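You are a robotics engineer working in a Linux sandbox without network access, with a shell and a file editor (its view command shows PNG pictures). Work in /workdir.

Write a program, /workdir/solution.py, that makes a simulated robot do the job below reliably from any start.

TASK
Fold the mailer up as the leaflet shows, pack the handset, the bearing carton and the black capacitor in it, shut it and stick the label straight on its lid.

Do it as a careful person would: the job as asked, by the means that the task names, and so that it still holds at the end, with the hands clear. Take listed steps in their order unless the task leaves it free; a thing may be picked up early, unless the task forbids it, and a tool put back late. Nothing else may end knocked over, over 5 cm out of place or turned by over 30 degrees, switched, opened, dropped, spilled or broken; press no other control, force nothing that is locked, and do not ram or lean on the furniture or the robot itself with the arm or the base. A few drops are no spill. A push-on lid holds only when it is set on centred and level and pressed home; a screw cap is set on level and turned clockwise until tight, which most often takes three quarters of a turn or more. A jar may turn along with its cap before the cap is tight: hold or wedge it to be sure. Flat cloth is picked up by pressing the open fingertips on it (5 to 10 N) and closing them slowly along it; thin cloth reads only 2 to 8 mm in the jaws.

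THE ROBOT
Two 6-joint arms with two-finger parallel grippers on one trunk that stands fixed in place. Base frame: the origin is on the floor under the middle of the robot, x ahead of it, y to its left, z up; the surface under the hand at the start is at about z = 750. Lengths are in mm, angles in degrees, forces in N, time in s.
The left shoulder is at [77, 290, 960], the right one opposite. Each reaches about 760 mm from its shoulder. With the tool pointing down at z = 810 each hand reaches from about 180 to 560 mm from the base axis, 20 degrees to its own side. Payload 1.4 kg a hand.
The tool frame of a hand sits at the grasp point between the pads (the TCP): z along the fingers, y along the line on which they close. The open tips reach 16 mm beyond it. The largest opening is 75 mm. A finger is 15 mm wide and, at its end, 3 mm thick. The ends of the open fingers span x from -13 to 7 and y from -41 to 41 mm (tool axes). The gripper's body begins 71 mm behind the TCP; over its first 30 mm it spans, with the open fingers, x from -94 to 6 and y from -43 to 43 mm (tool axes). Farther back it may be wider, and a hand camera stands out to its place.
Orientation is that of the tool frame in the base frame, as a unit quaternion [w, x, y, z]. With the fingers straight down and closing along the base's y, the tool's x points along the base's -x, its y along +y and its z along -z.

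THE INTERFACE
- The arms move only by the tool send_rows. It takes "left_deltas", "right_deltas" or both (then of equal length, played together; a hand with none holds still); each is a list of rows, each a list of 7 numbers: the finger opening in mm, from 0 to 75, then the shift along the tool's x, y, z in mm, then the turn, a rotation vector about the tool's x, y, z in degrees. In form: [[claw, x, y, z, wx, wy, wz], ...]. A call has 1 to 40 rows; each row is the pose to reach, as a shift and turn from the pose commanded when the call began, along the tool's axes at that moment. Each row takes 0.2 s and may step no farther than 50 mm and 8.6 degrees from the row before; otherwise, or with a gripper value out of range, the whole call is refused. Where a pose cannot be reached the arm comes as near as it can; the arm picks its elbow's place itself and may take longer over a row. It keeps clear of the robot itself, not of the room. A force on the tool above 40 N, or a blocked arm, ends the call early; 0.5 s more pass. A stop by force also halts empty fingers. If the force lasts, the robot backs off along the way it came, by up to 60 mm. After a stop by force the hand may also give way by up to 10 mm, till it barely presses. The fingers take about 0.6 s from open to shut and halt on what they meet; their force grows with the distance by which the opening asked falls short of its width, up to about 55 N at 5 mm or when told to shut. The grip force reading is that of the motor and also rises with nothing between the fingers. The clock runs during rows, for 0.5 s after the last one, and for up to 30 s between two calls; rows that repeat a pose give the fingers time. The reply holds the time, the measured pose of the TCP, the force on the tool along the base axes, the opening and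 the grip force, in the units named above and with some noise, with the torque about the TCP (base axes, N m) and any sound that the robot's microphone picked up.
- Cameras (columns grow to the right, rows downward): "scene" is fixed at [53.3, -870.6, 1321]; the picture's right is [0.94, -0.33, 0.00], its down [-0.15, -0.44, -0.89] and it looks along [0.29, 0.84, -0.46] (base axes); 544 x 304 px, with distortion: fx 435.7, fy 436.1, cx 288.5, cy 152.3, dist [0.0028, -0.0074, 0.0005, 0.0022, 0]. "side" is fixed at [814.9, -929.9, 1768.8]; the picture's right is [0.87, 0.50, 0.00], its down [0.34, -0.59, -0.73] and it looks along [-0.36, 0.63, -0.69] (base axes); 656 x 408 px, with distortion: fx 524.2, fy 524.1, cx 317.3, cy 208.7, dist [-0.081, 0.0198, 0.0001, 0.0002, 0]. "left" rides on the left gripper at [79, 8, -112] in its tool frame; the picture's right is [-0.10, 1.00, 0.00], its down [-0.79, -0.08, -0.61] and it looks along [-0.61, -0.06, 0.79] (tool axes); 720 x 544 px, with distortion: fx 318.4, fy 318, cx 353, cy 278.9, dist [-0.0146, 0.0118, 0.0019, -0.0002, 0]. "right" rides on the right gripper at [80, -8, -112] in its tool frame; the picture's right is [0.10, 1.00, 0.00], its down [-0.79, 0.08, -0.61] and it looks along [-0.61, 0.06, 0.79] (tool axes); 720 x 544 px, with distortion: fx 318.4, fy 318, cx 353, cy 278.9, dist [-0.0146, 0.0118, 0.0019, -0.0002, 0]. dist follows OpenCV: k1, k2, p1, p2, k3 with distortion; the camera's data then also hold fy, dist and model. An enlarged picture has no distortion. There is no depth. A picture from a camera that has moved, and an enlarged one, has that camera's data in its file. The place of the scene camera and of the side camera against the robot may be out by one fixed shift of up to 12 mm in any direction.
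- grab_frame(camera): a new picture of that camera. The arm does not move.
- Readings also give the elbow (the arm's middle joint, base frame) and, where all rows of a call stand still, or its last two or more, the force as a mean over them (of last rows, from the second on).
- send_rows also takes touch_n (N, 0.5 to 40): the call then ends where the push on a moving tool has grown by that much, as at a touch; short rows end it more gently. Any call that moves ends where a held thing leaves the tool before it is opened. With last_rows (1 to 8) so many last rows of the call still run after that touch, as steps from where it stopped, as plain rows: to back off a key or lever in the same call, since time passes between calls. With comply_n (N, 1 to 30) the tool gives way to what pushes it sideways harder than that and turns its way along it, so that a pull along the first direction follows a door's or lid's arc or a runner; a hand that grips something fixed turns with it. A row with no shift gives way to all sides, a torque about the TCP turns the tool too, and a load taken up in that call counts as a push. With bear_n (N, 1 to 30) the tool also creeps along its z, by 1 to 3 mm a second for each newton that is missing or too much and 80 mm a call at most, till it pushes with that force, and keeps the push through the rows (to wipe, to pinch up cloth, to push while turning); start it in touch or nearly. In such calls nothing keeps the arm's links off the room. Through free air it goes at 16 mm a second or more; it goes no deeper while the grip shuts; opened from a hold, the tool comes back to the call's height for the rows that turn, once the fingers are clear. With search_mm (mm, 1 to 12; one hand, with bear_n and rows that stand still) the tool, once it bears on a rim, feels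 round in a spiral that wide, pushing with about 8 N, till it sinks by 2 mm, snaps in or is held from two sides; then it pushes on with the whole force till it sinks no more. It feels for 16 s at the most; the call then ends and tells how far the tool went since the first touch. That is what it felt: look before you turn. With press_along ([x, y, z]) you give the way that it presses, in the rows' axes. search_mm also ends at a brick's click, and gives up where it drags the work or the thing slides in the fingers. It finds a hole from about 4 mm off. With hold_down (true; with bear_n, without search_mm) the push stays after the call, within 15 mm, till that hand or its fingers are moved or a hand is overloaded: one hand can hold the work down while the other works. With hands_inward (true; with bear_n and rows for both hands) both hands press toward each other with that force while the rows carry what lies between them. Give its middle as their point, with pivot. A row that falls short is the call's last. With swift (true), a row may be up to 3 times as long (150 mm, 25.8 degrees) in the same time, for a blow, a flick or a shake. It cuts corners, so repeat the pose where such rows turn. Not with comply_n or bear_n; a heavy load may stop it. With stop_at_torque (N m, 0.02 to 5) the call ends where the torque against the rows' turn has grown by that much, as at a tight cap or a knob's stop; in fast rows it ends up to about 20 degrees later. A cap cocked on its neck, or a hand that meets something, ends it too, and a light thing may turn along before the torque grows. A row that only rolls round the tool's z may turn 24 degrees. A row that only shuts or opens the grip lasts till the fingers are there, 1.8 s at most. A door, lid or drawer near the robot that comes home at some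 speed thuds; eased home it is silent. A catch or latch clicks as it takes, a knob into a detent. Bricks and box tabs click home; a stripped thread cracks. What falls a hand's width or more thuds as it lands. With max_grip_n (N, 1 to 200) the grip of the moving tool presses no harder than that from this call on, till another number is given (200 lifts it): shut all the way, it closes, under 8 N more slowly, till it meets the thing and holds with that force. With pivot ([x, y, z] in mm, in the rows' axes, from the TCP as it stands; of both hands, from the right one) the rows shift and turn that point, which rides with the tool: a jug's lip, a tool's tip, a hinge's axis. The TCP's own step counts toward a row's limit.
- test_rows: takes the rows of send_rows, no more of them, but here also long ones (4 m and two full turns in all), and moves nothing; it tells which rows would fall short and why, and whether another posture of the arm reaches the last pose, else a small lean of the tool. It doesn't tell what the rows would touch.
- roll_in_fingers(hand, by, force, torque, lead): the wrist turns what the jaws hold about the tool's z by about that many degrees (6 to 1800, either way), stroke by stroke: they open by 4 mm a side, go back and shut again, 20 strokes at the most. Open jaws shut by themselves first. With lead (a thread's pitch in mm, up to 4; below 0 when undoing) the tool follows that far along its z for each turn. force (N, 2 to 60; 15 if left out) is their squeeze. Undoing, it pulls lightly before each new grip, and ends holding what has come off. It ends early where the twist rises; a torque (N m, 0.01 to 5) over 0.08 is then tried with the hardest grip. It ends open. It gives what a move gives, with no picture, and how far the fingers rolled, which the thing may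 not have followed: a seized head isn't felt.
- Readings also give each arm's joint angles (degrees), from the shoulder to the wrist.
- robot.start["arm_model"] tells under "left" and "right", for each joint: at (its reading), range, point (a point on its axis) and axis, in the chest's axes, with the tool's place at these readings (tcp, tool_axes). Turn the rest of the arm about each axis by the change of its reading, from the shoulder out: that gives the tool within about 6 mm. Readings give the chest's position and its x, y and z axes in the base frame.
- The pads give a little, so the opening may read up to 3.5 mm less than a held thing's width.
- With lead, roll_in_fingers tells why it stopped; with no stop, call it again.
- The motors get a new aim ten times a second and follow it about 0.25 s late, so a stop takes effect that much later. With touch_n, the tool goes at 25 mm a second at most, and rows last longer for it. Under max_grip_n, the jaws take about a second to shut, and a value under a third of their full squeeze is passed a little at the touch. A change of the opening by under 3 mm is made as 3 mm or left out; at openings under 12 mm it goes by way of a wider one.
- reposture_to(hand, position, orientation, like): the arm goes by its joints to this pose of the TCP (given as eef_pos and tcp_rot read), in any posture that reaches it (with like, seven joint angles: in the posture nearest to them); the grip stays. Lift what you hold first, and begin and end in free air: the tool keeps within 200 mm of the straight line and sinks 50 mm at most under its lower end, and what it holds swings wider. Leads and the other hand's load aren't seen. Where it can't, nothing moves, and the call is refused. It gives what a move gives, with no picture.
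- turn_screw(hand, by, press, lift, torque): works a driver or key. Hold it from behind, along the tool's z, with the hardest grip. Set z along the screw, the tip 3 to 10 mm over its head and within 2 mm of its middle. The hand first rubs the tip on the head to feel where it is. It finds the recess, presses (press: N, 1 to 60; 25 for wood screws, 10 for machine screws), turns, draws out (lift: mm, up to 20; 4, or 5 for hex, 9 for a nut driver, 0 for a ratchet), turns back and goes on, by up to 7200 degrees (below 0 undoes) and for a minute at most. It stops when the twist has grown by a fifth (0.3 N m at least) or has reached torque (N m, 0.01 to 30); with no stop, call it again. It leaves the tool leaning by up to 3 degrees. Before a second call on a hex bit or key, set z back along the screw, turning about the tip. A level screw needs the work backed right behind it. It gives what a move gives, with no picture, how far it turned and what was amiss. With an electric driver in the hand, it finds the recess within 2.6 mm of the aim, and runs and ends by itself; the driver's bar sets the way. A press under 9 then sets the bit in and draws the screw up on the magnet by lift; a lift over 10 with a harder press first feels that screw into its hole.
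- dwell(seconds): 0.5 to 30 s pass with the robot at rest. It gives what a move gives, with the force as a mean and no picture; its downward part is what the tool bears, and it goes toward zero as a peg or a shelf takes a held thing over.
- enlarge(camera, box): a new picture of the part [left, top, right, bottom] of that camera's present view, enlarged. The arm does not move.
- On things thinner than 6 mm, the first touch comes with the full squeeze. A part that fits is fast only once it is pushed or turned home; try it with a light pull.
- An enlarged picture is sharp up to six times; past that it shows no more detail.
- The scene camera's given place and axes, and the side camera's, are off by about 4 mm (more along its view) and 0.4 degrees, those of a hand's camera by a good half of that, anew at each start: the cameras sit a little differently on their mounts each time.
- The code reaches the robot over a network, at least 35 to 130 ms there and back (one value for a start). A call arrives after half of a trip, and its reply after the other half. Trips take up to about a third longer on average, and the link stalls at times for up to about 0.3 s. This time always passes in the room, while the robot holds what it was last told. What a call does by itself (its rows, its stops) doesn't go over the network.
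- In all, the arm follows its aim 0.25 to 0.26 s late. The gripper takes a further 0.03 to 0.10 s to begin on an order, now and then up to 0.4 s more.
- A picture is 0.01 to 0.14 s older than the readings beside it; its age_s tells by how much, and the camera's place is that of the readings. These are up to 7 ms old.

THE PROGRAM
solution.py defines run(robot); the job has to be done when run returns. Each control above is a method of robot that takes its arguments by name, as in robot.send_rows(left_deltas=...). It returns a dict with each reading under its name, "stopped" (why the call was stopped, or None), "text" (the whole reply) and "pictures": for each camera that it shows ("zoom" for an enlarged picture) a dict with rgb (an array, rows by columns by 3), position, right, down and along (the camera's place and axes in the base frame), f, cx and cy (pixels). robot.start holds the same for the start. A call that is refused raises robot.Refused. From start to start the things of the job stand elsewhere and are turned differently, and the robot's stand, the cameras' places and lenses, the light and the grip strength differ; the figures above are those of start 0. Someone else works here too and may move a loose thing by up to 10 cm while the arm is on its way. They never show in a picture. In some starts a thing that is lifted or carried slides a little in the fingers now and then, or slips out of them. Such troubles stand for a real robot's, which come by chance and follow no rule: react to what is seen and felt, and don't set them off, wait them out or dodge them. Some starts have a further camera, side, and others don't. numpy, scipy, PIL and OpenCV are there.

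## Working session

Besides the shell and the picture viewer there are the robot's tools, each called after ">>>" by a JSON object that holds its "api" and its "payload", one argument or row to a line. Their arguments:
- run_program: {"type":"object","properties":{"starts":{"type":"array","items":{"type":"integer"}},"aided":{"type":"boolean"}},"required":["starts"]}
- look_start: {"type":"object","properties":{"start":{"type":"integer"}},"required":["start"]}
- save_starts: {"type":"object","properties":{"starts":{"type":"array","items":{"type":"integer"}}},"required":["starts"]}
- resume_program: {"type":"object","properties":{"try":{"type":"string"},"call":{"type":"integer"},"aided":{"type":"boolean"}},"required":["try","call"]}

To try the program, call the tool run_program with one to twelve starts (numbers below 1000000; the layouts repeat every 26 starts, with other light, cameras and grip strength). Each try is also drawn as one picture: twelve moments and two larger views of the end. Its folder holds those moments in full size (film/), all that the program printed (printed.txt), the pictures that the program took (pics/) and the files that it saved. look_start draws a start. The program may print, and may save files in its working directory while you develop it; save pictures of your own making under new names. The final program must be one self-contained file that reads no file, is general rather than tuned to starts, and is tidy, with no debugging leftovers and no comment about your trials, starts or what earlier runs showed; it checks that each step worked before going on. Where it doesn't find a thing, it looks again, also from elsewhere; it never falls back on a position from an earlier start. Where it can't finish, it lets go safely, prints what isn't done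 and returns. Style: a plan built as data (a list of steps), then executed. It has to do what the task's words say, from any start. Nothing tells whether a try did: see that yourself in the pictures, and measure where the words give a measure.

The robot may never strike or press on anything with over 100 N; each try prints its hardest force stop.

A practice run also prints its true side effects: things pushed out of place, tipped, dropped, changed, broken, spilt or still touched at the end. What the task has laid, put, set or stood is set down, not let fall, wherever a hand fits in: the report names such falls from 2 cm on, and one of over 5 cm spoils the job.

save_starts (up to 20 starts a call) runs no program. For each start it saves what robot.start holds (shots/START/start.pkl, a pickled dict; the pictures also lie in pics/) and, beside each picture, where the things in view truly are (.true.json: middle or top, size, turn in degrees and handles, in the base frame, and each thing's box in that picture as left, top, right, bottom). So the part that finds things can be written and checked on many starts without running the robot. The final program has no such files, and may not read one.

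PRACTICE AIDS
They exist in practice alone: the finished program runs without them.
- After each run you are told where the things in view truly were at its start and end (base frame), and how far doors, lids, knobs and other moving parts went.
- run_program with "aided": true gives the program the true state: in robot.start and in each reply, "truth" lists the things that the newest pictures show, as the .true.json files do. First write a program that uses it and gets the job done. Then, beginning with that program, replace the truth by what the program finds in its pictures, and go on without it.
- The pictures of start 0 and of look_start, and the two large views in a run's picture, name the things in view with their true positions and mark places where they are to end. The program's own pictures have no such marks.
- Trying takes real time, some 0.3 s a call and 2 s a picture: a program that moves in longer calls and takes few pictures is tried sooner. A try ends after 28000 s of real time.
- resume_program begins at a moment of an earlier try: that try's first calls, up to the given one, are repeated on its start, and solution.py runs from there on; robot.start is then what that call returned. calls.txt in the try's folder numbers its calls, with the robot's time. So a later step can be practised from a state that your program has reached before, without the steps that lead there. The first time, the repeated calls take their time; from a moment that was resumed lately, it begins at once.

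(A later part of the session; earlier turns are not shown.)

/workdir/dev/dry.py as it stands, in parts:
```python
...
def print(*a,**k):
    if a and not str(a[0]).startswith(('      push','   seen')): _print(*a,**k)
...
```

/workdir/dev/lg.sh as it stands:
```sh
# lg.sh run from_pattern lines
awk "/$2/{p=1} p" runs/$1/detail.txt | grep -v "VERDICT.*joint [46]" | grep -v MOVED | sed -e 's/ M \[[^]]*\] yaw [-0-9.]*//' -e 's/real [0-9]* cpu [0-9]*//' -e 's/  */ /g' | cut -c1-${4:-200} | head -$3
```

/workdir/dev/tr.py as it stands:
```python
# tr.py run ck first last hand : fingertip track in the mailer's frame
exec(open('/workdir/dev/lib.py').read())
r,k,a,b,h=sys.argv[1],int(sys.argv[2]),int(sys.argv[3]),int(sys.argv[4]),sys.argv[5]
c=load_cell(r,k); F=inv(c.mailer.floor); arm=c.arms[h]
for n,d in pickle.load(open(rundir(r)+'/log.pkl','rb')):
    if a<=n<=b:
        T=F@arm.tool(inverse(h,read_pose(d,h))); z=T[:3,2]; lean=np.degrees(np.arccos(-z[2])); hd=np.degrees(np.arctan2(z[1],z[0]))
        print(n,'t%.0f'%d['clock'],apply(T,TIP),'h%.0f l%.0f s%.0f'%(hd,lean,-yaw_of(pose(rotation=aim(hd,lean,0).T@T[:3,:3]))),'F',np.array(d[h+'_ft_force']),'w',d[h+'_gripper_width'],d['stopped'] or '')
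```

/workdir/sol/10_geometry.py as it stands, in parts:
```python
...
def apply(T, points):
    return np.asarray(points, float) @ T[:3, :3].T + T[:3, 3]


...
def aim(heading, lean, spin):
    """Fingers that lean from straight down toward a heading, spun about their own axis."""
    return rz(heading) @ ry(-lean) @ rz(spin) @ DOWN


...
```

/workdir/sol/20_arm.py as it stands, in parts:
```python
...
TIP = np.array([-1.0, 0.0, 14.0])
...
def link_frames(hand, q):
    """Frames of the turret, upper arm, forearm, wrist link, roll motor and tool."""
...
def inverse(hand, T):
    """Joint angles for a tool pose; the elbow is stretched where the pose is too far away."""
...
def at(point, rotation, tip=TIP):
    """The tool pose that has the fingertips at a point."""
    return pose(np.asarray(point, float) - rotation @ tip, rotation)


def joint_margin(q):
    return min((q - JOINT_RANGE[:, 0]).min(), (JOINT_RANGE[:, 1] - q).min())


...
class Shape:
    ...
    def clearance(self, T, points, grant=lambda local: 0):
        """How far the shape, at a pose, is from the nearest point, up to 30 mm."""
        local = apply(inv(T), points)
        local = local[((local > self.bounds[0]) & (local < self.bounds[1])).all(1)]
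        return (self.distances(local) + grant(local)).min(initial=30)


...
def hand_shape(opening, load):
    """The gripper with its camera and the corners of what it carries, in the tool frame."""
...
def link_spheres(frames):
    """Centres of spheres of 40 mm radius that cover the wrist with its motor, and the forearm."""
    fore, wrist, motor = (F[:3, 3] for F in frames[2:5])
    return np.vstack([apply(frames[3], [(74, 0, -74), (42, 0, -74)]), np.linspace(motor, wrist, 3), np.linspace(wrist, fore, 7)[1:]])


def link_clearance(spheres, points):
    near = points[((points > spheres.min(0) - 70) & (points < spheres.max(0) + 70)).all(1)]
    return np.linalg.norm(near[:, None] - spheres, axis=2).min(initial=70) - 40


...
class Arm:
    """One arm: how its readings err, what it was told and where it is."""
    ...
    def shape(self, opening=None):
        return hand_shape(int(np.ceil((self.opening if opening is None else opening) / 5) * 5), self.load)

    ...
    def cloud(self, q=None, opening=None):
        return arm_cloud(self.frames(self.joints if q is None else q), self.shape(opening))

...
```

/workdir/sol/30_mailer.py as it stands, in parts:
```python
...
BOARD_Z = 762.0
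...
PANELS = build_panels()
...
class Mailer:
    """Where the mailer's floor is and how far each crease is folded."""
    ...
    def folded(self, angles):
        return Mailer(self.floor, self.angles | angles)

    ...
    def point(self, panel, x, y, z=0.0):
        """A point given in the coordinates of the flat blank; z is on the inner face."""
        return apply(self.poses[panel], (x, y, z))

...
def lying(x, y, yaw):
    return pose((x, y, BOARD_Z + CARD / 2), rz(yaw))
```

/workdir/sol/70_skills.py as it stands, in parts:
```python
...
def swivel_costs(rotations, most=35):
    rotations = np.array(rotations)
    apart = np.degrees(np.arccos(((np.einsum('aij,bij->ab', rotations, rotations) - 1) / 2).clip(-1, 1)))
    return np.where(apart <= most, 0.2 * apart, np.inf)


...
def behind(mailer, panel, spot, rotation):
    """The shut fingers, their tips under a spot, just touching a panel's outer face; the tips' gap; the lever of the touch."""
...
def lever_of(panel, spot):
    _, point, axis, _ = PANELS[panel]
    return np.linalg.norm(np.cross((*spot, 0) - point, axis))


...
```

```bash
cd /workdir; for s in 18 21; do echo "#### $s"; bash dev/lg.sh 080_start$s "== 1[67] " 22 230; done; python3 dev/tr.py 080_start2 17 329 385 left
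```

```text
#### 18
== 16 square_back_wall left (call 347)
== 17 fold_ear left back (call 347)
 REACH 376 the right forearm leant on something, up to 12 N
 REACH 378 the right forearm leant on something, up to 17 N
 REACH 380 the right forearm leant on something, up to 10 N
 REACH 382 the right forearm leant on something, up to 7 N
 [383 t380 pushed] (true [446.1 -18.3 765. ] -5 tilt 1) front 88/92 back 85/? lid 3/? LBE 149/34 LO 0/-4 LW 2/-70
 [383 ] l tip(m) [70.2 83.3 51.2] miss [-37.4 -34.7 -31.4] F [ 1.7 12.2 4.9] w 0.0
 REACH 386 the right forearm leant on something, up to 6 N
FAILED Trouble('the mailer is not where it should be') ['fold_ear:2060', 'fold_over:1641', 'look:1219']
 [392 ] l tip(m) [-51.9 142.8 135. ] miss [-0.6 0.3 1.4] F [ 1.2 0.3 -1.6] w 0.0
 [392 ] r tip(m) [-55.1 -42.7 30.6] miss [-1.9 13.3 5.6] F [-0.9 -6.6 19.2] w 1.7
 [396 t391 fail] (true [436.1 -9.3 764. ] 2 tilt 1) front 88/93 back 85/93 lid 3/11 LBE 88/?
Trying to fold the left ears in and roll the left wall over them: the mailer is not where it should be
 [416 t402 recovered] (true [434.1 -6.3 763. ] 3 tilt 0) front 88/? back 84/? lid 3/2 LFE -4/-1 LBE 16/18 LT -11/1 LI 13/1 LW 2/-40
== 14 hold_box right (call 416)
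 [431 t415 ] (true [432.1 -6.3 763. ] 3 tilt 0) front 89/90 back 84/83 lid 3/2 LFE -4/-1 LBE 16/? LT -11/? LI 13/?
== 15 shift_box right work_place (call 431)
== 16 square_back_wall left (call 431)
== 17 fold_ear left back (call 431)
 [451 t433 pushed] (true [433.1 -6.3 763. ] 3 tilt 0) front 89/90 back 84/74 lid 3/2 LFE -4/-1 LBE 149/143 LT -11/1 LI 13/?
 [451 ] l tip(m) [31.2 53.8 20.5] miss [-0.4 -1.7 -0.9] F [-2.6 2.3 1.1] w 0.0
#### 21
== 16 square_back_wall left (call 283)
 [292 t280 squared] (true [424.6 0.4 763. ] 12 tilt 0) front 88/89 back 95/99 lid 5/3 LW -9/-9
 [292 ] l tip(m) [ 46.6 98.5 120.9] miss [4.1 1. 3.8] F [2.1 0.5 0.2] w 0.0
 [300 t285 ] (true [424.6 1.4 763. ] 12 tilt 0) front 88/89 back 84/84 lid 4/3 LW -10/-10
== 17 fold_ear left back (call 300)
 [332 t306 pushed] (true [425.6 -2.5 763. ] 10 tilt 0) front 88/90 back 84/92 lid 4/? LBE 149/52 LW -10/-10
 [332 ] l tip(m) [65.2 78.6 18.9] miss [-26.2 -33.7 0.8] F [-1.8 10.5 5.3] w 0.0
 [341 t318 swept] (true [419.6 -0.6 763. ] 13 tilt 0) front 90/91 back 84/85 lid 4/2 LBE 116/? LW -10/-10
 [341 t318 ] (true [419.6 -0.6 763. ] 13 tilt 0) front 90/91 back 84/85 lid 4/2 LBE 116/? LW -10/-10
== 18 fold_ear left front (call 341)
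 [363 t334 pushed] (true [419.6 -0.6 763. ] 13 tilt 0) front 90/91 back 84/84 lid 4/? LFE 149/156 LBE 116/30 LW -10/?
 [363 ] l tip(m) [-33.3 57.2 15. ] miss [ 2.5 -1.1 2. ] F [-0.2 1.1 0.5] w 0.0
 [372 t343 swept] (true [419.6 -0.6 763. ] 13 tilt 0) front 90/91 back 83/84 lid 4/2 LFE 91/91 LBE 116/? LW -10/-10
 [372 t343 ] (true [419.6 -0.6 763. ] 13 tilt 0) front 90/91 back 83/84 lid 4/2 LFE 91/91 LBE 116/? LW -10/-10
== 19 square_back_wall left (call 372)
== 20 roll_side left (call 372)
 [385 t348 tilt 11.0 lack 27.9] (true [419.6 -4.6 773. ] 13 tilt 5) front 90/90 back 83/84 lid 4/2 LFE 91/91 LBE 116/? LW -10/-10 RO 6/2 RT 0/3
 [395 t351 tilt 16.0 lack 9.2] (true [420.7 -7.6 780. ] 12 tilt 8) front 90/90 back 83/84 lid 4/2 LFE 91/91 LBE 116/? LW -10/-10 RO 6/2 RT 0/4
 [405 t354 tilt 17.8 lack 7.8] (true [421.7 -8.6 781. ] 13 tilt 8) front 90/90 back 83/84 lid 4/2 LFE 91/91 LBE 116/? LW -10/-10 RO 6/2 RT 0/5
 [415 t358 tilt 19.4 lack 4.2] (true [422.7 -11.6 782. ] 12 tilt 8) front 90/90 back 83/84 lid 4/? LFE 91/91 LBE 116/? LW -10/-10 RO 6/2 RT 0/4
FAILED Trouble('the mailer is not where it should be') ['roll_side:2172', 'look:1219']
 [429 ] l tip(m) [-3.8 67.7 89.2] miss [ 6.2 -3.9 9. ] F [-4.3 2.5 1.5] w 0.0
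331 t336 [ 74.9 159.4  53.4] h-90 l57 s90 F [-3.4 -0.3  0.9] w 0.0 
333 t337 [ 68.  126.8  27.2] h-90 l57 s90 F [ 4.6  2.3 -1.7] w 0.0 
335 t338 [ 55.9 126.6  28. ] h-89 l57 s89 F [ 4.2  0.9 -1.3] w 0.0 
337 t340 [ 46.6 121.8  29.4] h-89 l57 s88 F [ 4.   1.7 -0.7] w 0.0 
339 t341 [ 46.8 120.   36.5] h-56 l58 s56 F [ 5.1  4.5 -0.3] w 0.0 
341 t342 [ 27.  100.5  34.2] h-61 l58 s59 F [1.9 0.3 0.5] w 0.0 
343 t344 [14.  91.2 27.4] h-32 l45 s32 F [ 0.   0.1 -1.1] w 0.0 
345 t345 [16.8 93.9 28.8] h-31 l45 s31 F [ 0.3  0.2 -1.6] w 0.0 
347 t347 [18.4 86.8 28.5] h0 l45 s-0 F [-1.7  2.5  0.8] w 0.0 
349 t348 [20.3 73.6 26.9] h0 l45 s0 F [-1.8  2.4  0.3] w 0.0 
351 t349 [25.2 62.  25.2] h0 l45 s0 F [-2.6  1.9  1.6] w 0.0 
353 t350 [32.5 52.7 22.2] h0 l45 s0 F [-2.1  1.4  0.2] w 0.0 
357 t358 [ 12.5 140.   40.8] h-60 l57 s60 F [ 0.8  0.  -2. ] w 0.0 
359 t362 [-70.7 100.2 157.2] h-30 l29 s-60 F [ 1.3  0.2 -1.5] w 0.0 
366 t369 [ 43.4 148.8  53.4] h-62 l57 s60 F [-2.  -0.7  1. ] w 0.0 
368 t371 [ 53.6 115.5  32.1] h-63 l57 s60 F [ 3.1  1.  -2.6] w 0.0 
370 t372 [ 42.1 106.5  32.6] h-62 l57 s60 F [ 2.1  0.3 -0.8] w 0.0 
372 t374 [32.9 93.5 33. ] h-32 l45 s29 F [ 2.7  0.  -2.7] w 0.0 
374 t375 [29.2 79.1 32.7] h-32 l45 s30 F [1.7 0.7 0.6] w 0.0 
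376 t376 [30.3 65.5 31.5] h-2 l45 s-0 F [-0.2  2.1  0.5] w 0.0 
378 t378 [35.1 53.2 26.8] h-3 l45 s0 F [-1.2  2.1  1.3] w 0.0 
380 t379 [42.8 43.8 22.1] h-2 l45 s-0 F [-1.2  3.   1.3] w 0.0 
384 t387 [ 22.2 135.4  42.8] h-62 l57 s60 F [ 2.3 -0.3 -1.8] w 0.0 
```

```bash
cd /workdir; python3 dev/tr.py 080_start18 17 347 390 left; python3 dev/tr.py 080_start21 17 300 340 left
```

```text
350 t358 [ 73.1 157.8  54. ] h-89 l57 s89 F [-3.7 -0.4  1.5] w 0.0 
352 t360 [ 64.2 124.7  26.1] h-90 l57 s90 F [ 4.5  1.3 -2. ] w 0.0 
354 t361 [ 55.2 125.4  27.8] h-89 l57 s89 F [ 3.7  1.1 -1.8] w 0.0 
356 t363 [ 49.6 125.2  33.1] h-56 l46 s86 F [4.3 1.8 0.4] w 0.0 
358 t364 [ 48.8 124.5  32.8] h-56 l46 s86 F [3.4 4.  0.5] w 0.0 
360 t365 [ 46.9 128.3  33.7] h-24 l48 s56 F [ 3.7  8.6 -0.2] w 0.0 
362 t366 [ 43.9 127.   33.7] h-24 l48 s56 F [ 5.5 11.4  0.3] w 0.0 
364 t368 [ 37.8 123.5  39.8] h6 l49 s29 F [ 1.9 16.4  2.3] w 0.0 
366 t369 [ 37.6 123.   39.9] h6 l49 s30 F [ 1.9 15.6  2.4] w 0.0 
368 t371 [ 45.3 104.6  51.5] h6 l52 s2 F [ 0.2 17.9  2.1] w 0.0 
370 t372 [ 45.3 104.3  51.5] h6 l52 s2 F [ 0.6 16.1  2.2] w 0.0 
372 t373 [52.3 97.  51.9] h7 l52 s3 F [ 1.1 17.9  2.3] w 0.0 
374 t374 [52.2 96.7 52. ] h7 l52 s3 F [ 1.4 17.2  1.3] w 0.0 
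376 t376 [60.8 90.2 51.6] h8 l52 s3 F [-2.8 19.3  2.7] w 0.0 
378 t377 [71.  82.9 51.8] h8 l52 s4 F [-1.4 14.7 -0.6] w 0.0 
380 t378 [70.7 83.1 51.5] h8 l52 s4 F [ 1.4 13.4  2.6] w 0.0 
382 t380 [70.2 83.3 51.2] h8 l52 s3 F [ 1.7 12.2  4.9] w 0.0 
386 t388 [  5.2 129.4  47.7] h-29 l46 s59 F [ 3.1 -0.7 -0.9] w 0.0 
388 t391 [-51.9 142.8 135. ] h-64 l60 s149 F [ 1.2  0.3 -1.6] w 0.0 
303 t291 [ 74.3 157.9  52.1] h-90 l57 s90 F [-2.5 -0.7  1.4] w 0.0 
305 t292 [ 64.9 124.5  27.8] h-91 l57 s91 F [ 2.6  0.4 -1.4] w 0.0 
307 t294 [ 55.  124.7  29.2] h-89 l57 s89 F [ 3.9  1.  -1.9] w 0.0 
309 t294 [ 49.6 121.6  30.8] h-88 l57 s87 F [1.9 0.8 0.1] w 0.0 
311 t295 [ 48.4 120.   31.1] h-88 l57 s87 F [2.7 1.5 0.2] w 0.0 
313 t296 [ 47.8 108.2  37.9] h-86 l58 s84 F [5.4 3.7 0.7] w 0.0 
315 t297 [ 45.4 105.9  37.9] h-87 l58 s84 F [ 6.1  3.3 -0.4] w 0.0 
317 t299 [43.2 98.6 46.2] h-56 l61 s86 F [ 4.1  5.1 -1.2] w 0.0 
319 t300 [48.8 87.2 48.1] h-54 l61 s85 F [0.7 8.6 1.5] w 0.0 
321 t301 [56.3 83.  38.7] h-51 l60 s84 F [0.  9.7 1.7] w 0.0 
323 t303 [62.5 81.3 24.3] h-47 l45 s113 F [ 0.   9.2 -1.3] w 0.0 
325 t304 [62.3 81.5 24.5] h-47 l45 s113 F [ 3.4  6.4 -0.6] w 0.0 
327 t305 [65.3 78.7 19.1] h-47 l44 s113 F [-3.2 11.   5. ] w 0.0 
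329 t306 [65.2 78.7 18.9] h-48 l44 s113 F [-2.6  9.4  5. ] w 0.0 
331 t306 [65.2 78.6 18.9] h-48 l44 s113 F [-1.8 10.5  5.3] w 0.0 
335 t315 [ 27.2 144.5  39.5] h-90 l57 s90 F [-0.5 -0.6 -1.2] w 0.0 
337 t318 [-41.7 118.5 162.5] h-72 l30 s29 F [ 2.4 -0.3 -0.3] w 0.0 
```

```bash
cd /workdir; cat > dev/g1.py <<'E'
# best attainable clearance in a back-ear sweep
exec(open('/workdir/dev/lib.py').read())
import multiprocessing as mp
def job(a):
    back,spot,fe,y0=a; hand='left'; arm=Arm(hand); shape=hand_shape(0,())
    m=Mailer(lying(425,y0,0),{'front':88,'back':back,'lid':3,'left front ear':fe}); panel='left back ear'
    O=[(h,l,s) for h in range(-130,21,10) for l in (15,25,35,45,55,65,72) for s in range(-180,180,15)]
    R=[aim(*o) for o in O]; keep=[i for i,r in enumerate(R) if joint_margin(inverse(hand,at(m.point('floor',35,90,25),r)))>5]
    O=[O[i] for i in keep]; R=[R[i] for i in keep]; ok=np.isfinite(swivel_costs(R,19))
    tall=m.cloud([p for p in PANELS if p not in('lid','tuck','left wing')]); low=m.cloud([p for p in PANELS if p not in('front','left front ear','right front ear')])
    best=None; ch=[]; info=[]
    for ang in range(0,151,10):
        st=m.folded({panel:ang}); c=np.full(len(R),-99.); inf=[None]*len(R)
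        for i,r in enumerate(R):
            try: T,depth,lever=behind(st,panel,spot,r)
            except Exception: continue
            if depth>22 or lever<0.7*lever_of(panel,spot): continue
            q=inverse(hand,T)
            if joint_margin(q)<5: continue
            V=apply(T,shape.vertices); far=np.linalg.norm(shape.vertices-TIP,axis=1)>45; sp=link_spheres(link_frames(hand,q))
            x=(shape.clearance(T,tall),link_clearance(sp,tall),shape.clearance(T,low)+8,V[far,2].min()-BOARD_Z+6,(V[:,2].min()-BOARD_Z)*3)
            c[i]=min(x)-depth/100; inf[i]=np.round([*x,depth])
        info.append(inf)
        if best is None: best=c; tot=c.clip(None,25)
        else:
            w=np.where(ok,(best+tot/1000)[:,None],-999); j=w.argmax(0); ch.append(j); best=np.minimum(best[j],c); tot=tot[j]+c.clip(None,25)
    p=[(best+tot/1000).argmax()]
    for j in ch[::-1]: p.insert(0,j[p[0]])
    return a,best.max(),[O[i] for i in p[::2]],[info[k][i] for k,i in enumerate(p)][::3]
if __name__=='__main__':
    for r in mp.Pool(8).map(job,[(b,sp,fe,20) for b in (84,72,60,50) for sp in ((80,116),(80,108)) for fe in (0,90)]): print(*r[:3]); 
E
nproc; time python3 dev/g1.py
```

```text
2
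(84, (80, 116), 0, 20) 17.71112778380503 [(-90, 65, 90), (-70, 55, 90), (-50, 55, 90), (-50, 45, 120), (-40, 35, 120), (-60, 45, 135), (-40, 35, 120), (-20, 35, 105)]
(84, (80, 116), 90, 20) 16.810496832877295 [(-100, 65, 90), (-80, 65, 90), (-60, 55, 90), (-50, 55, 105), (-50, 45, 120), (-60, 45, 135), (-40, 35, 120), (-20, 35, 105)]
(84, (80, 108), 0, 20) 20.62329129936996 [(-80, 65, 90), (-60, 65, 90), (-50, 55, 105), (-40, 45, 120), (-30, 35, 120), (-30, 35, 120), (-50, 45, 135), (-20, 35, 105)]
(84, (80, 108), 90, 20) 18.91071623859632 [(-100, 65, 90), (-80, 65, 90), (-60, 65, 90), (-50, 55, 105), (-40, 45, 120), (-50, 45, 135), (-50, 45, 135), (-30, 35, 120)]
(72, (80, 116), 0, 20) 22.382775335756055 [(-70, 55, 90), (-70, 55, 90), (-70, 45, 120), (-70, 45, 135), (-70, 45, 135), (-60, 35, 135), (-60, 45, 135), (-40, 35, 120)]
(72, (80, 116), 90, 20) 22.382775335756055 [(-70, 55, 90), (-70, 55, 90), (-70, 45, 120), (-70, 45, 135), (-70, 45, 135), (-60, 35, 135), (-60, 45, 135), (-30, 25, 120)]
(72, (80, 108), 0, 20) 21.213379649467495 [(-100, 65, 90), (-90, 65, 90), (-70, 65, 90), (-60, 55, 105), (-60, 45, 120), (-60, 45, 135), (-50, 45, 120), (-50, 45, 135)]
(72, (80, 108), 90, 20) 21.213379649467495 [(-100, 65, 90), (-90, 65, 90), (-70, 65, 90), (-60, 55, 105), (-60, 45, 120), (-60, 45, 135), (-50, 45, 120), (-50, 65, 90)]
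(60, (80, 116), 0, 20) 24.578855535008564 [(-80, 55, 90), (-70, 55, 75), (-60, 55, 45), (-40, 45, 15), (-40, 35, -15), (-70, 25, -15), (-70, 25, -45), (-80, 45, -45)]
(60, (80, 116), 90, 20) 24.578855535008564 [(-80, 55, 90), (-70, 55, 75), (-60, 55, 45), (-40, 45, 15), (-40, 35, -15), (-70, 25, -15), (-70, 25, -45), (-80, 45, -45)]
(60, (80, 108), 0, 20) 15.554407827726289 [(-90, 55, 90), (-70, 55, 90), (-60, 55, 75), (-50, 55, 45), (-40, 45, 15), (-50, 35, 0), (-60, 25, -15), (-60, 35, -45)]
(60, (80, 108), 90, 20) 15.554407827726289 [(-90, 55, 90), (-70, 55, 90), (-50, 55, 60), (-30, 45, 30), (-30, 35, 0), (-30, 25, -30), (-60, 15, -30), (-60, 35, -60)]
(50, (80, 116), 0, 20) 14.937424059803753 [(-100, 55, 90), (-80, 55, 75), (-70, 55, 45), (-60, 35, 15), (-90, 25, 15), (-120, 15, 30), (-120, 15, 30), (-100, 15, 15)]
(50, (80, 116), 90, 20) 14.937424059803753 [(-100, 55, 90), (-80, 55, 75), (-70, 55, 45), (-60, 35, 15), (-90, 25, 15), (-120, 15, 30), (-120, 15, 30), (-100, 15, 15)]
(50, (80, 108), 0, 20) 10.307878461599849 [(-100, 55, 90), (-70, 55, 75), (-50, 45, 45), (-50, 35, 15), (-60, 25, 0), (-100, 15, 15), (-100, 15, 15), (-90, 15, 0)]
(50, (80, 108), 90, 20) 10.307878461599849 [(-100, 55, 90), (-70, 55, 75), (-50, 45, 45), (-50, 35, 15), (-60, 25, 0), (-100, 15, 15), (-100, 15, 15), (-90, 15, 0)]
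real	1m29.886s
user	2m51.120s
sys	0m1.338s
```

```bash
cd /workdir; cat > dev/g2.py <<'E'
import glob,re,os
for d in sorted(glob.glob('/workdir/runs/0[5-9]*')):
    f=d+'/detail.txt' if os.path.exists(d+'/detail.txt') else d+'/printed.txt'
    if not os.path.exists(f): continue
    L=open(f).read().splitlines(); side='L'; out=[]; n=0
    for i,l in enumerate(L):
        if 'roll_side' in l and l.startswith('=='): side='L' if 'left' in l else 'R'; out.append('\n  '+side); n=0
        if 'SOUND' in l and 'click' in l: out.append('CLICK%d'%l.count('click'))
        m=re.search(r't\d+ (squeezed|slid)\]',l)
        if m and n<4:
            n+=1; g=lambda k:(re.search(' '+k+r' \S+/(\S+)',l) or [0,'-'])[1]; t=L[i+1]
            mm=re.search(r'miss \[(.*?)\].* w (\S+)',t)
            out.append('| %s b%s T%s I%s m(%s) w%s'%(m[1][:2],g('back'),g(side+'T'),g(side+'I'),' '.join('%.0f'%float(x) for x in mm[1].split()),mm[2]))
    if any('|' in o for o in out): print(os.path.basename(d),' '.join(out))
E
python3 dev/g2.py | cut -c1-220
```

```text
076_start3 
  L | sq b86 T0 I-0 m(1 2 2) w1.5 | sl b86 T0 I-0 m(1 4 4) w2.0 | sq b? T0 I-0 m(0 2 -3) w1.5 
  L | sq b86 T76 I104 m(1 1 2) w6.1 CLICK2 | sl b87 T88 I92 m(1 2 7) w6.5 
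  R | sq b? T76 I104 m(0 0 1) w6.1 CLICK2 | sl b? T88 I92 m(1 -1 8) w6.3
077_start17 
  L 
  L | sq b86 T72 I108 m(1 -4 0) w5.9 CLICK2 | sl b87 T88 I93 m(0 -4 3) w6.3 
  R | sq b? T78 I102 m(2 1 2) w6.3 CLICK2 | sl b? T89 I92 m(1 1 -0) w6.3
077_start2 
  L | sq b85 T76 I105 m(2 -1 3) w6.1
080_start10 
  L | sq b83 T72 I108 m(1 7 3) w6.1 | sl b83 T75 I106 m(-0 6 5) w6.5 | sq b83 T70 I110 m(1 6 -3) w6.1 | sl b83 T76 I104 m(-2 5 8) w6.5 
  L | sq b92 T48 I64 m(-11 26 -37) w0.0 | sl b92 T39 I73 m(-13 28 -43) w0.0 | sq b89 T29 I86 m(-20 29 -37) w0.0 | sl b92 T22 I93 m(-34 40 -36) w0.0
080_start18 
  L | sq b72 T27 I113 m(1 8 -16) w26.4 | sl b73 T30 I115 m(-0 8 -22) w27.4 | sq b77 T41 I118 m(-2 4 -9) w17.5 | sl b80 T53 I120 m(-1 1 8) w13.7
080_start2 
  L | sq b66 T27 I113 m(-1 10 -17) w25.9 | sl b66 T22 I111 m(-10 16 -20) w37.4 | sq b67 T37 I115 m(-12 8 -15) w19.2 | sl b68 T26 I113 m(-12 12 -20) w30.4 
  L | sq b78 T38 I125 m(4 5 3) w1.6 | sl b77 T39 I130 m(1 6 4) w1.9 | sq b77 T26 I78 m(-2 4 -5) w1.6 | sl b83 T26 I78 m(-4 5 4) w1.9
```

```bash
cd /workdir; cat dev/dry.py dev/f7.py dev/f6.py dev/dryall.sh; cat sol/84_shut.py
```

```text
# dry.py first_step last_step layouts...   kinematic dry run without physics or pictures
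exec(open('/workdir/dev/lib.py').read())
_layout,_P=pickle.load(open('/workdir/dev/sph9.pkl','rb'))
_X=np.array([(x,sg*y,z,r) for (l,kind),(x,y,z,r) in zip(_layout,_P) for sg in ((1,-1) if kind else (0,))]); _L=np.array([l if l<6 or sg>0 else 7 for l,kind in _layout for sg in ((1,-1) if kind else (0,))])
def arm_gap(P,w):
    C=[]
    for h in HANDS:
        F=list(link_frames(h,inverse(h,P[h]))); sg=SIGN[h]; M=np.diag([1,sg,1,1.]); A=np.array([f@M for f in F+[F[5]@pose((0,sg*w[h]/2,0)),F[5]@pose((0,-sg*w[h]/2,0))]])
        C.append(np.einsum('sij,sj->si',A[_L,:3],np.c_[_X[:,:3],np.ones(len(_X))]))
    return (np.linalg.norm(C[0][:,None]-C[1],axis=2)-_X[:,3][:,None]-_X[:,3]).min()
class Fake:
    Refused=KeyError
    n=0; clock=0; truth=None
    def __init__(s,st): s.start=st; s.T={h:rpose(st,h) for h in HANDS}; s.w={h:75 for h in HANDS}
    def reply(s):
        r={'stopped':None,'text':'','heard':'click'}
        for h in HANDS:
            q=Rotation.from_matrix(s.T[h][:3,:3]).as_quat(); r[h+'_eef_pos']=s.T[h][:3,3]; r[h+'_tcp_rot']=q[[3,0,1,2]]; r[h+'_gripper_width']=s.w[h]; r[h+'_ft_force']=[0,0,0]
        return r
    def test_rows(s,**k):
        n=len(next(iter(k.values())))
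        for i in range(n):
            P={h:s.T[h]@pose(k[h+'_deltas'][i][1:4],turn(k[h+'_deltas'][i][4:7])) if h+'_deltas' in k else s.T[h] for h in HANDS}
            w={h:k[h+'_deltas'][i][0] if h+'_deltas' in k else s.w[h] for h in HANDS}
            if arm_gap(P,w)<0: s.refusals+=1; return {'text':'falls short: row %d (other arm)'%(i+1)}
        return {'text':'every row'}
    refusals=0
    def dwell(s,seconds): s.clock+=seconds; return s.reply()
    def send_rows(s,**k):
        s.n+=1
        for h in HANDS:
            if h+'_deltas' in k:
                rows=k[h+'_deltas']; P=[np.eye(4)]+[pose(d[1:4],turn(d[4:7])) for d in rows]
                g=np.array([gap(a,b) for a,b in zip(P,P[1:])]); assert (g.max(0)<(50,8.6)).all(),g
                s.T[h]=s.T[h]@P[-1]; n=len(rows)
                s.w[h]=rows[-1][0] or (1.5 if k.get('max_grip_n',0)>=15 or s.w[h]==1.5 else 0)
        s.clock+=.2*n+.7
        return s.reply()
def fake_cell(s):
    T=things(s); c=Cell(Fake(start(s))); M=T['mailer']; c.mailer=Mailer(lying(*M['centre'][:2],M['yaw']+90)); L=T['label']['centre']
    c.label=pose(L); c.edge=L[0]-178.; c.end=L[1]+760.; c.unseen=np.zeros((0,3))
    c.items={n:pose((*T[n]['centre'][:2],BOARD_Z),rz(T[n]['yaw']+(90 if n=='handset' else 0))) for n in ITEMS}
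    if SEED:
        f=sorted(glob.glob('/workdir/runs/07[67]_start*/ck03.pkl')); A=pickle.load(open(f[RNG.integers(len(f))],'rb'))['state']['arms']
        for h in HANDS: c.arms[h].errors=A[h]['errors']
        c.mailer=c.mailer.moved(pose((*RNG.normal(0,4,2),0))); c.edge+=RNG.normal(0,3); c.end-=RNG.uniform(0,25)
    for h in ('right','left'): park(c,h)
    return c
SEED=int(os.environ.get('SEED',0)); RNG=np.random.default_rng(SEED)
def look(s,cams,ad=None,floor_doubt=FLAT_ON_BOARD):
    if not SEED: return
    import inspect
    who=inspect.stack()[1].function; m=s.mailer; N=RNG.normal
    if who=='approach': return
    amp={'look_at_flat_blank':(2.5,1),'raise_back_wall':(5,2.5),'raise_front_wall':(3,1.5),'roll_side':(2,1),'shift_box':(2.5,1.5),'release_box':(2,1),'carry_blank':(3,1.5)}.get(who,(.7,.3))
    d=N(0,amp[0],2); a=N(0,amp[1])
    if who=='raise_back_wall': d+=(7,0); a+=3.5
    m=m.moved(pose((*d,0))@about(m.floor[:3,3],rz(a)))
    if who=='tip_blank': m=m.moved(about((s.edge,0,BOARD_Z),ry(N(0,2))))
    if who=='carry_blank': m=m.folded({'front':m.angles['front']+N(-2,2.5)})
    if who=='raise_back_wall': m=m.folded({'back':86+N(0,2),'lid':abs(4+N(0,2)),'left wing':abs(N(8,6))})
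    if who=='fold_over':
        p=[n for n in ad if ad[n]==14][0]; m=m.folded({p:m.angles[p]+N(-1.5,2)})
        if p=='left back ear': m=m.folded({'back':m.angles['back']-abs(N(0,6))})
    s.mailer=m
Cell.look=look
snap=tipinfo=report=lab=lambda *a,**k:0
Cell.view=lambda s,c:None
refind_block=lambda v,size,T,*a:(T,1)
match_solid=lambda *a:1
spot_item=spot_label=lambda *a,**k:True
label_offset=lambda *a:np.eye(4)
_lib=look_into_box
def look_into_box(c,n):
    import inspect
    _lib(c,n)
_aside=set_aside
def set_aside(c,n,*a):
    p=c.items[n][:2,3]; _aside(c,n,*a); print('    aside',n,bool(a),p,c.items[n][:2,3],round(yaw_of(c.items[n])))
_print=print
def print(*a,**k):
    if a and not str(a[0]).startswith(('      push','   seen')): _print(*a,**k)
_grip=Cell.grip
def grip(s,hand,opening,force=200,wait=0.6):
    w=_grip(s,hand,opening,force,wait)
    if force==ITEM_GRIP: return ITEMS[min(s.items,key=lambda n:np.linalg.norm(s.items[n][:3,3]-s.arms[hand].tip()))][0][1]-1
    return max(w,1.5)
Cell.grip=grip
_note=Cell.note
def note(s,r):
    _note(s,r)
    for a in s.arms.values():
        if getattr(a,'goal',None) is not None: a.joints=a.goal
    return r
Cell.note=note
Cell.miss=lambda s,h:np.zeros(3)
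def describe(T,M=None):
    z=T[:3,2]; lean=np.degrees(np.arccos(-z[2])); hd=np.degrees(np.arctan2(z[1],z[0])) if lean>1 else 0
    return 'h%.0f l%.0f s%.0f'%(hd,lean,yaw_of(pose(rotation=aim(hd,lean,0).T@T[:3,:3]))*-1)
_choose=Cell.choose; SHOTS=[]
def choose(s,hand,options,place,scenes,opening=0,change=None,penalties=0.,forces=None,steady=2):
    k=dict(change=change,penalties=penalties,forces=forces,steady=steady)
    a=s.arms[hand]; O=np.broadcast_to(opening,len(scenes))
    try: P=_choose(s,hand,options,place,scenes,opening,**k)
    except Trouble:
        if VERBOSE:
            pen=np.broadcast_to(k.get('penalties',0.),(len(scenes),len(options)))
            for j,c in enumerate(scenes):
                Ts=[T for i,o in enumerate(options) if np.isfinite(pen[j,i]) for T in [place(o,j)] if T is not None]
                R=[(s.room(hand,q,c,O[j],True),joint_margin(q),T) for T in Ts for q in [a.readings_for(T)] if joint_margin(q)>3]; R.sort(key=lambda r:-r[0])
                print('      scene',j,'allowed',len(Ts),'reach',len(R),'room',sum(r[0]>3 for r in R),['%s r%.0f m%.0f'%(describe(r[2]),r[0],r[1]) for r in R[:4]])
        raise
    if VERBOSE:
        print('    ',hand[0],' | '.join('%s r%.0f m%.0f'%(describe(T),s.room(hand,a.readings_for(T),c,o,True),joint_margin(a.readings_for(T))) for T,c,o in zip(P,scenes,O)))
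    SHOTS.append([(hand,T,c,o) for T,c,o in zip(P,scenes,O)])
    return P
Cell.choose=choose
def draw(c,hand,T,cloud,opening,eye=(-500,-600,600),centre=None,W=500,f=1100):
    a=c.arms[hand]; centre=c.mailer.floor[:3,3]+(0,0,70) if centre is None else centre; z=-unit(eye); x=unit(np.cross(z,UP)); C=pose(centre+eye,np.array([x,np.cross(z,x),z]).T)
    v=View.__new__(View); v.camera=C; v.focal=np.array([f,f]); v.centre=np.array([W/2,W*.4]); v.lens=np.zeros(5); im=np.full((int(W*.8),W,3),255,np.uint8)
    for P,col in ((SHELF,(200,200,200)),(cloud,(40,110,190)),(spaced((c.edge,-500,762),(c.edge,500,762),4),(0,160,0))):
        for u in v.project(P): cv2.circle(im,(int(u[0]),int(u[1])),1,col,-1)
    for part in a.shape(opening).parts: cv2.polylines(im,[cv2.convexHull(v.project(apply(T,part)).astype(np.int32))],True,(0,0,0),1)
    cv2.polylines(im,[v.project(np.array([F[:3,3] for F in a.frames(a.readings_for(T))[:5]])).astype(np.int32)],False,(200,0,0),2)
    return im
VERBOSE=False
FLAT=[(st[0].__name__,*st) for S in PLAN for st in S.steps]
def dry(s,k0,k1,prepare=None):
    global RNG; RNG=np.random.default_rng([SEED,s,k0])
    t=time.time(); os.makedirs('/workdir/dev/st',exist_ok=True)
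    if k0>3:
        f='/workdir/dev/st/'+str(SEED)+'s%d_%d.pkl'%(s,k0)
        if not os.path.exists(f): print(s,'no state'); return
        c=Cell.__new__(Cell); st,clock=pickle.load(open(f,'rb')); restore(c,st); c.robot=Fake(start(s)); c.robot.clock=clock
        c.robot.T={h:a.command for h,a in c.arms.items()}; c.robot.w={h:a.width for h,a in c.arms.items()}
    else: c=fake_cell(s)
    if prepare: prepare(c)
    for k,(what,action,*args) in list(enumerate(FLAT))[k0:k1+1]:
        if VERBOSE: print('  ',k,what)
        try: action(c,*args)
        except Trouble as e:
            print(s,'FAILED',k,what,e,[f.name for f in traceback.extract_tb(e.__traceback__)][1:],c.mailer.floor[:2,3],round(c.mailer.yaw()),flush=True)
            for f in glob.glob('/workdir/dev/st/'+str(SEED)+'s%d_*.pkl'%s):
                if int(f[:-4].split('_')[-1])>k: os.remove(f)
            return c
        pickle.dump((state_of(c),c.robot.clock),open('/workdir/dev/st/'+str(SEED)+'s%d_%d.pkl'%(s,k+1),'wb'))
    print(s,'ok t%.0f cpu %.0f refusals %d'%(c.robot.clock,time.time()-t,c.robot.refusals),c.mailer.floor[:3,3],round(c.mailer.yaw()),flush=True); return c
if __name__=='__main__':
    L=[int(a) for a in sys.argv[3:]] or range(26); VERBOSE=len(L)<4
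    for s in L: dry(s,int(sys.argv[1]),int(sys.argv[2]))
exec(open('/workdir/dev/f6.py').read().split("if __name__")[0])
VERBOSE=True
k0,k1=map(int,sys.argv[1:3])
for s in map(int,sys.argv[3:]):
    print('--',s); dry(s,k0,k1)
exec(open('/workdir/dev/f3.py').read())
def saved(s,k,seed=1):
    c=Cell.__new__(Cell); st,clock=pickle.load(open('/workdir/dev/st/%ds%d_%d.pkl'%(seed,s,k),'rb')); restore(c,st); c.robot=Fake(start(s))
    c.robot.T={h:a.command for h,a in c.arms.items()}; c.robot.w={h:a.width for h,a in c.arms.items()}; return c
if __name__=='__main__':
  for s in map(int,sys.argv[1:]):
    c=saved(s,13); states=stages(c.mailer,'front',overfold(87)); a=c.arms['left']; print(s,c.mailer.floor[:3,3],c.mailer.yaw(),c.mailer.angles['back'],c.mailer.angles['front'])
    later=thinned(np.vstack([c.obstacles('left',st) for st in states]))
    for p in ((26,76),(26,82),(26,95),(26,110)):
        R=[]
        for r in leaning(c,(34,45,51,57,63),15):
            T=standing(floor_points(c,p)[0],r); q=a.readings_for(T)
            if joint_margin(q)>8 and joint_margin(q+a.lead_for(T,-18*UP))>4:
                rm=c.room('left',q,later,0,True)
                if rm>3: R.append((rm,T,apply(inv(c.mailer.floor),apply(forward('left',q+a.lead_for(T,-18*UP)),WRIST))))
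        R.sort(key=lambda r:-r[0]); print(p,' | '.join('%s r%.0f %s'%(describe(T),rm,w.round()) for rm,T,w in R[:7]))
# dryall.sh seed first last
export OMP_NUM_THREADS=1 SEED=$1
python3 /workdir/dev/dry.py $2 $3 $(seq 0 2 25) > /workdir/dev/dryA.txt 2>&1 &
python3 /workdir/dev/dry.py $2 $3 $(seq 1 2 25) > /workdir/dev/dryB.txt 2>&1
wait; cat /workdir/dev/dryA.txt /workdir/dev/dryB.txt | cut -c1-260
# ---------------------------------------------------------------------------- shutting the lid

LID_PARTS = {'back': 2, 'lid': 4, 'tuck': 4, 'left wing': 4, 'right wing': 4}
FLAPS = {'tuck': ((273, -38), 60, 48), 'left wing': ((180, 118), 92, 85), 'right wing': ((180, -118), 92, 85)}
FLAP_LEANS = (30, 45, 57, 70, 82)


def look_at_box(cell):
    for hand in HANDS:
        watch(cell, hand)
    cell.look(HANDS, {'front': 2} | LID_PARTS, (12, 12, 0.3, 0.2, 0.2, 6))


def hold_lid(cell, hand, panel):
    """Steady the upright lid, through its flat wing or by its folded tuck, and press the box onto the board."""
    s, opening = SIGN[hand], 36 if panel == 'tuck' else 58
    if panel == 'tuck':
        bends = cell.mailer.angles['tuck'] - np.array([0, 8, 16])
        grip = pinch_poses(cell, hand, 'tuck', (253, 15 * s), [cell.mailer], 180 + s * np.arange(0, 51, 10), list(bends),
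                           opening=opening)[1]
    else:
        bends = [95 - cell.mailer.angles['back']]
        grip = pinch_poses(cell, hand, 'lid', (180, 74 * s), [cell.mailer], -s * np.arange(90, 141, 10), bends, opening=opening,
                           through=(panel,))[1]
        cell.mailer = cell.mailer.folded({'lid': bends[0]})
    pinch(cell, hand, grip, opening)
    cell.grip(hand, 0, 45)
    cell.glide(hand, [grip], -9 * UP)
    cell.look(HANDS, LID_PARTS, (3, 3, 1, 1, 1, 2))


def fold_flap(cell, hand, flap):
    """Fold a flap of the lid over till it stays where it will go into the box."""
    fold_over(cell, hand, flap, *FLAPS[flap], LID_PARTS, leans=FLAP_LEANS, height=110)


def release_lid(cell, hand):
    cell.glide(hand, [cell.arms[hand].target()], ZERO)
    let_go(cell, hand, 30, 85)
    watch(cell, hand, 110)
    cell.look(HANDS, LID_PARTS)


LID_MOMENT = 150                        # N mm
LID_SPOT, TUCK_SPOT = 180, 272          # near its hinge, the push on the lid also presses the box onto the board
AJAR, DIPPED, SHUT = 54, 68, 91         # the lid before and after the tuck's edge passes the front wall, and home
TUCKED = 114


def tuck_poses(cell, hand, box):
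    """How to push the tuck in under the lid that stands ajar; the last state is that after the lid has dipped."""
    states = stages(box, 'tuck', TUCKED, 15)
    states.append(states[-1].folded({'lid': DIPPED}))
    spots = [(TUCK_SPOT - 14 * (state is states[-1]), 10 * SIGN[hand]) for state in states]
    forces = push_forces(states, 'tuck', spots[0])
    return sweep_poses(cell, hand, 'tuck', spots, states, forces, (30, 45, 57)), forces, states


def plan_shutting(cell):
    """Which hand presses the lid down and how; the other one first keeps the box from sliding along, then tucks."""
    box = cell.mailer
    ajar = box.folded({'lid': max(AJAR, box.angles['lid'] + 2)})
    states = stages(box, 'lid', ajar.angles['lid'], 15) + [ajar.folded({'lid': lid, 'tuck': 100}) for lid in (DIPPED, SHUT)]
    places = [np.interp(state.angles['lid'], (0, AJAR), (210, LID_SPOT)) for state in states]
    forces = [state.poses['lid'][:3, 2] * LID_MOMENT / (x - 118) for state, x in zip(states, places)]
    for hand in nearer_first(box.floor[:3, 3]):
        other, s = OTHER[hand], SIGN[hand]
        with suppress(Trouble):
            tucking = swept_by(cell, other, tuck_poses(cell, other, ajar)[0])
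            poses = sweep_poses(cell, hand, 'lid', [(x, 10 * s) for x in places], states, forces, beside=tucking)[:-2]
            stop = sweep_poses(cell, other, 'front', (-102, -18 * s), [ajar], [ZERO], (45, 57, 70), beside=swept_by(cell, hand, poses))
            return hand, poses, forces[:-2], stop, ajar
    raise Trouble('the hands have no room to shut the lid')


def look_at_lid(cell):
    cell.look(HANDS, {'lid': 6, 'tuck': 8, 'front': 2, 'back': 1}, (6, 6, 0.5, 1, 1, 3))


def turn_on(cell, hand, panel, angle, force):
    """Turn a panel further with the fingertips that rest on it."""
    box, arm = cell.mailer, cell.arms[hand]
    spot = apply(inv(box.poses[panel]), arm.tip())
    states = stages(box, panel, angle, 12)[1:]
    poses = [pose(state.point(panel, *spot) - arm.tip()) @ arm.tool() for state in states]
    push_through(cell, hand, poses, [force * state.poses[panel][:3, 2] for state in states], 40, 4)
    cell.mailer = states[-1]


def bring_to(cell, hand, panel, angle, force, within=3):
    """Turn a panel of the lid on till it is seen at an angle."""
    for _ in range(3):
        if abs(cell.mailer.angles[panel] - angle) < within:
            return
        turn_on(cell, hand, panel, angle, force)
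        look_at_lid(cell)
    if abs(cell.mailer.angles[panel] - angle) > 1.6 * within:
        raise Trouble(f'the {panel} does not follow the {hand} hand')


def lower_lid(cell):
    """Press the lid down till it stands ajar; gives the hand that holds it there."""
    hand, poses, forces, stop, ajar = plan_shutting(cell)
    other = OTHER[hand]
    cell.approach(other, stop[0], 0)
    cell.glide(other, stop[1:])
    cell.settle(other)
    cell.travel(hand, poses[0], 0)
    cell.glide(hand, poses[1:3])
    cell.glide(other, stop[-1:], 1.5 * ajar.floor[:3, 0])
    push_through(cell, hand, poses[3:], forces[1:], 40, 4)
    cell.mailer = ajar
    cell.glide(other, stop[1::-1], ZERO)
    watch(cell, other, 70)
    look_at_lid(cell)
    bring_to(cell, hand, 'lid', AJAR, 2)
    return hand


def shut_lid(cell):
    """Lower the lid with one hand, steer its tuck in behind the front wall with the other, and push it home."""
    if cell.mailer.angles['lid'] > DIPPED - 4:
        return
    hand = lower_lid(cell)
    other = OTHER[hand]
    poses, forces, states = tuck_poses(cell, other, cell.mailer)
    cell.travel(other, poses[0], 0)
    cell.glide(other, poses[1:3])
    push_through(cell, other, poses[3:-1], forces[1:-1], 40, 4)
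    cell.mailer = states[-2]
    look_at_lid(cell)
    bring_to(cell, other, 'tuck', TUCKED, 2.5)
    bring_to(cell, hand, 'lid', DIPPED, 4)
    cell.glide(other, [backed(pose(-8 * cell.mailer.floor[:3, 0]) @ cell.arms[other].target(), 40)], ZERO)
    watch(cell, other, 70)
    push_home(cell, hand)


def push_home(cell, hand):
    turn_on(cell, hand, 'lid', SHUT, 3)
    cell.mailer = cell.mailer.folded({'tuck': 89})
    cell.glide(hand, [cell.arms[hand].target()], -6 * UP, wait=4)
    lift_off(cell, hand, 50)
    watch(cell, hand)
    cell.look(HANDS, {'lid': 8}, (8, 8, 0.5, 0.5, 0.5, 4))


def press_lid(cell):
    """Push the lid home again if it has risen."""
    box = cell.mailer
    if DIPPED - 4 < box.angles['lid'] < SHUT - 3:
        hand = nearer_first(box.floor[:3, 3])[0]
        come_down(cell, hand, pin_pose(cell, hand, [box.point('lid', 205, 0, -CARD / 2)], without=('lid',)), 1, most=25)
        push_home(cell, hand)
```

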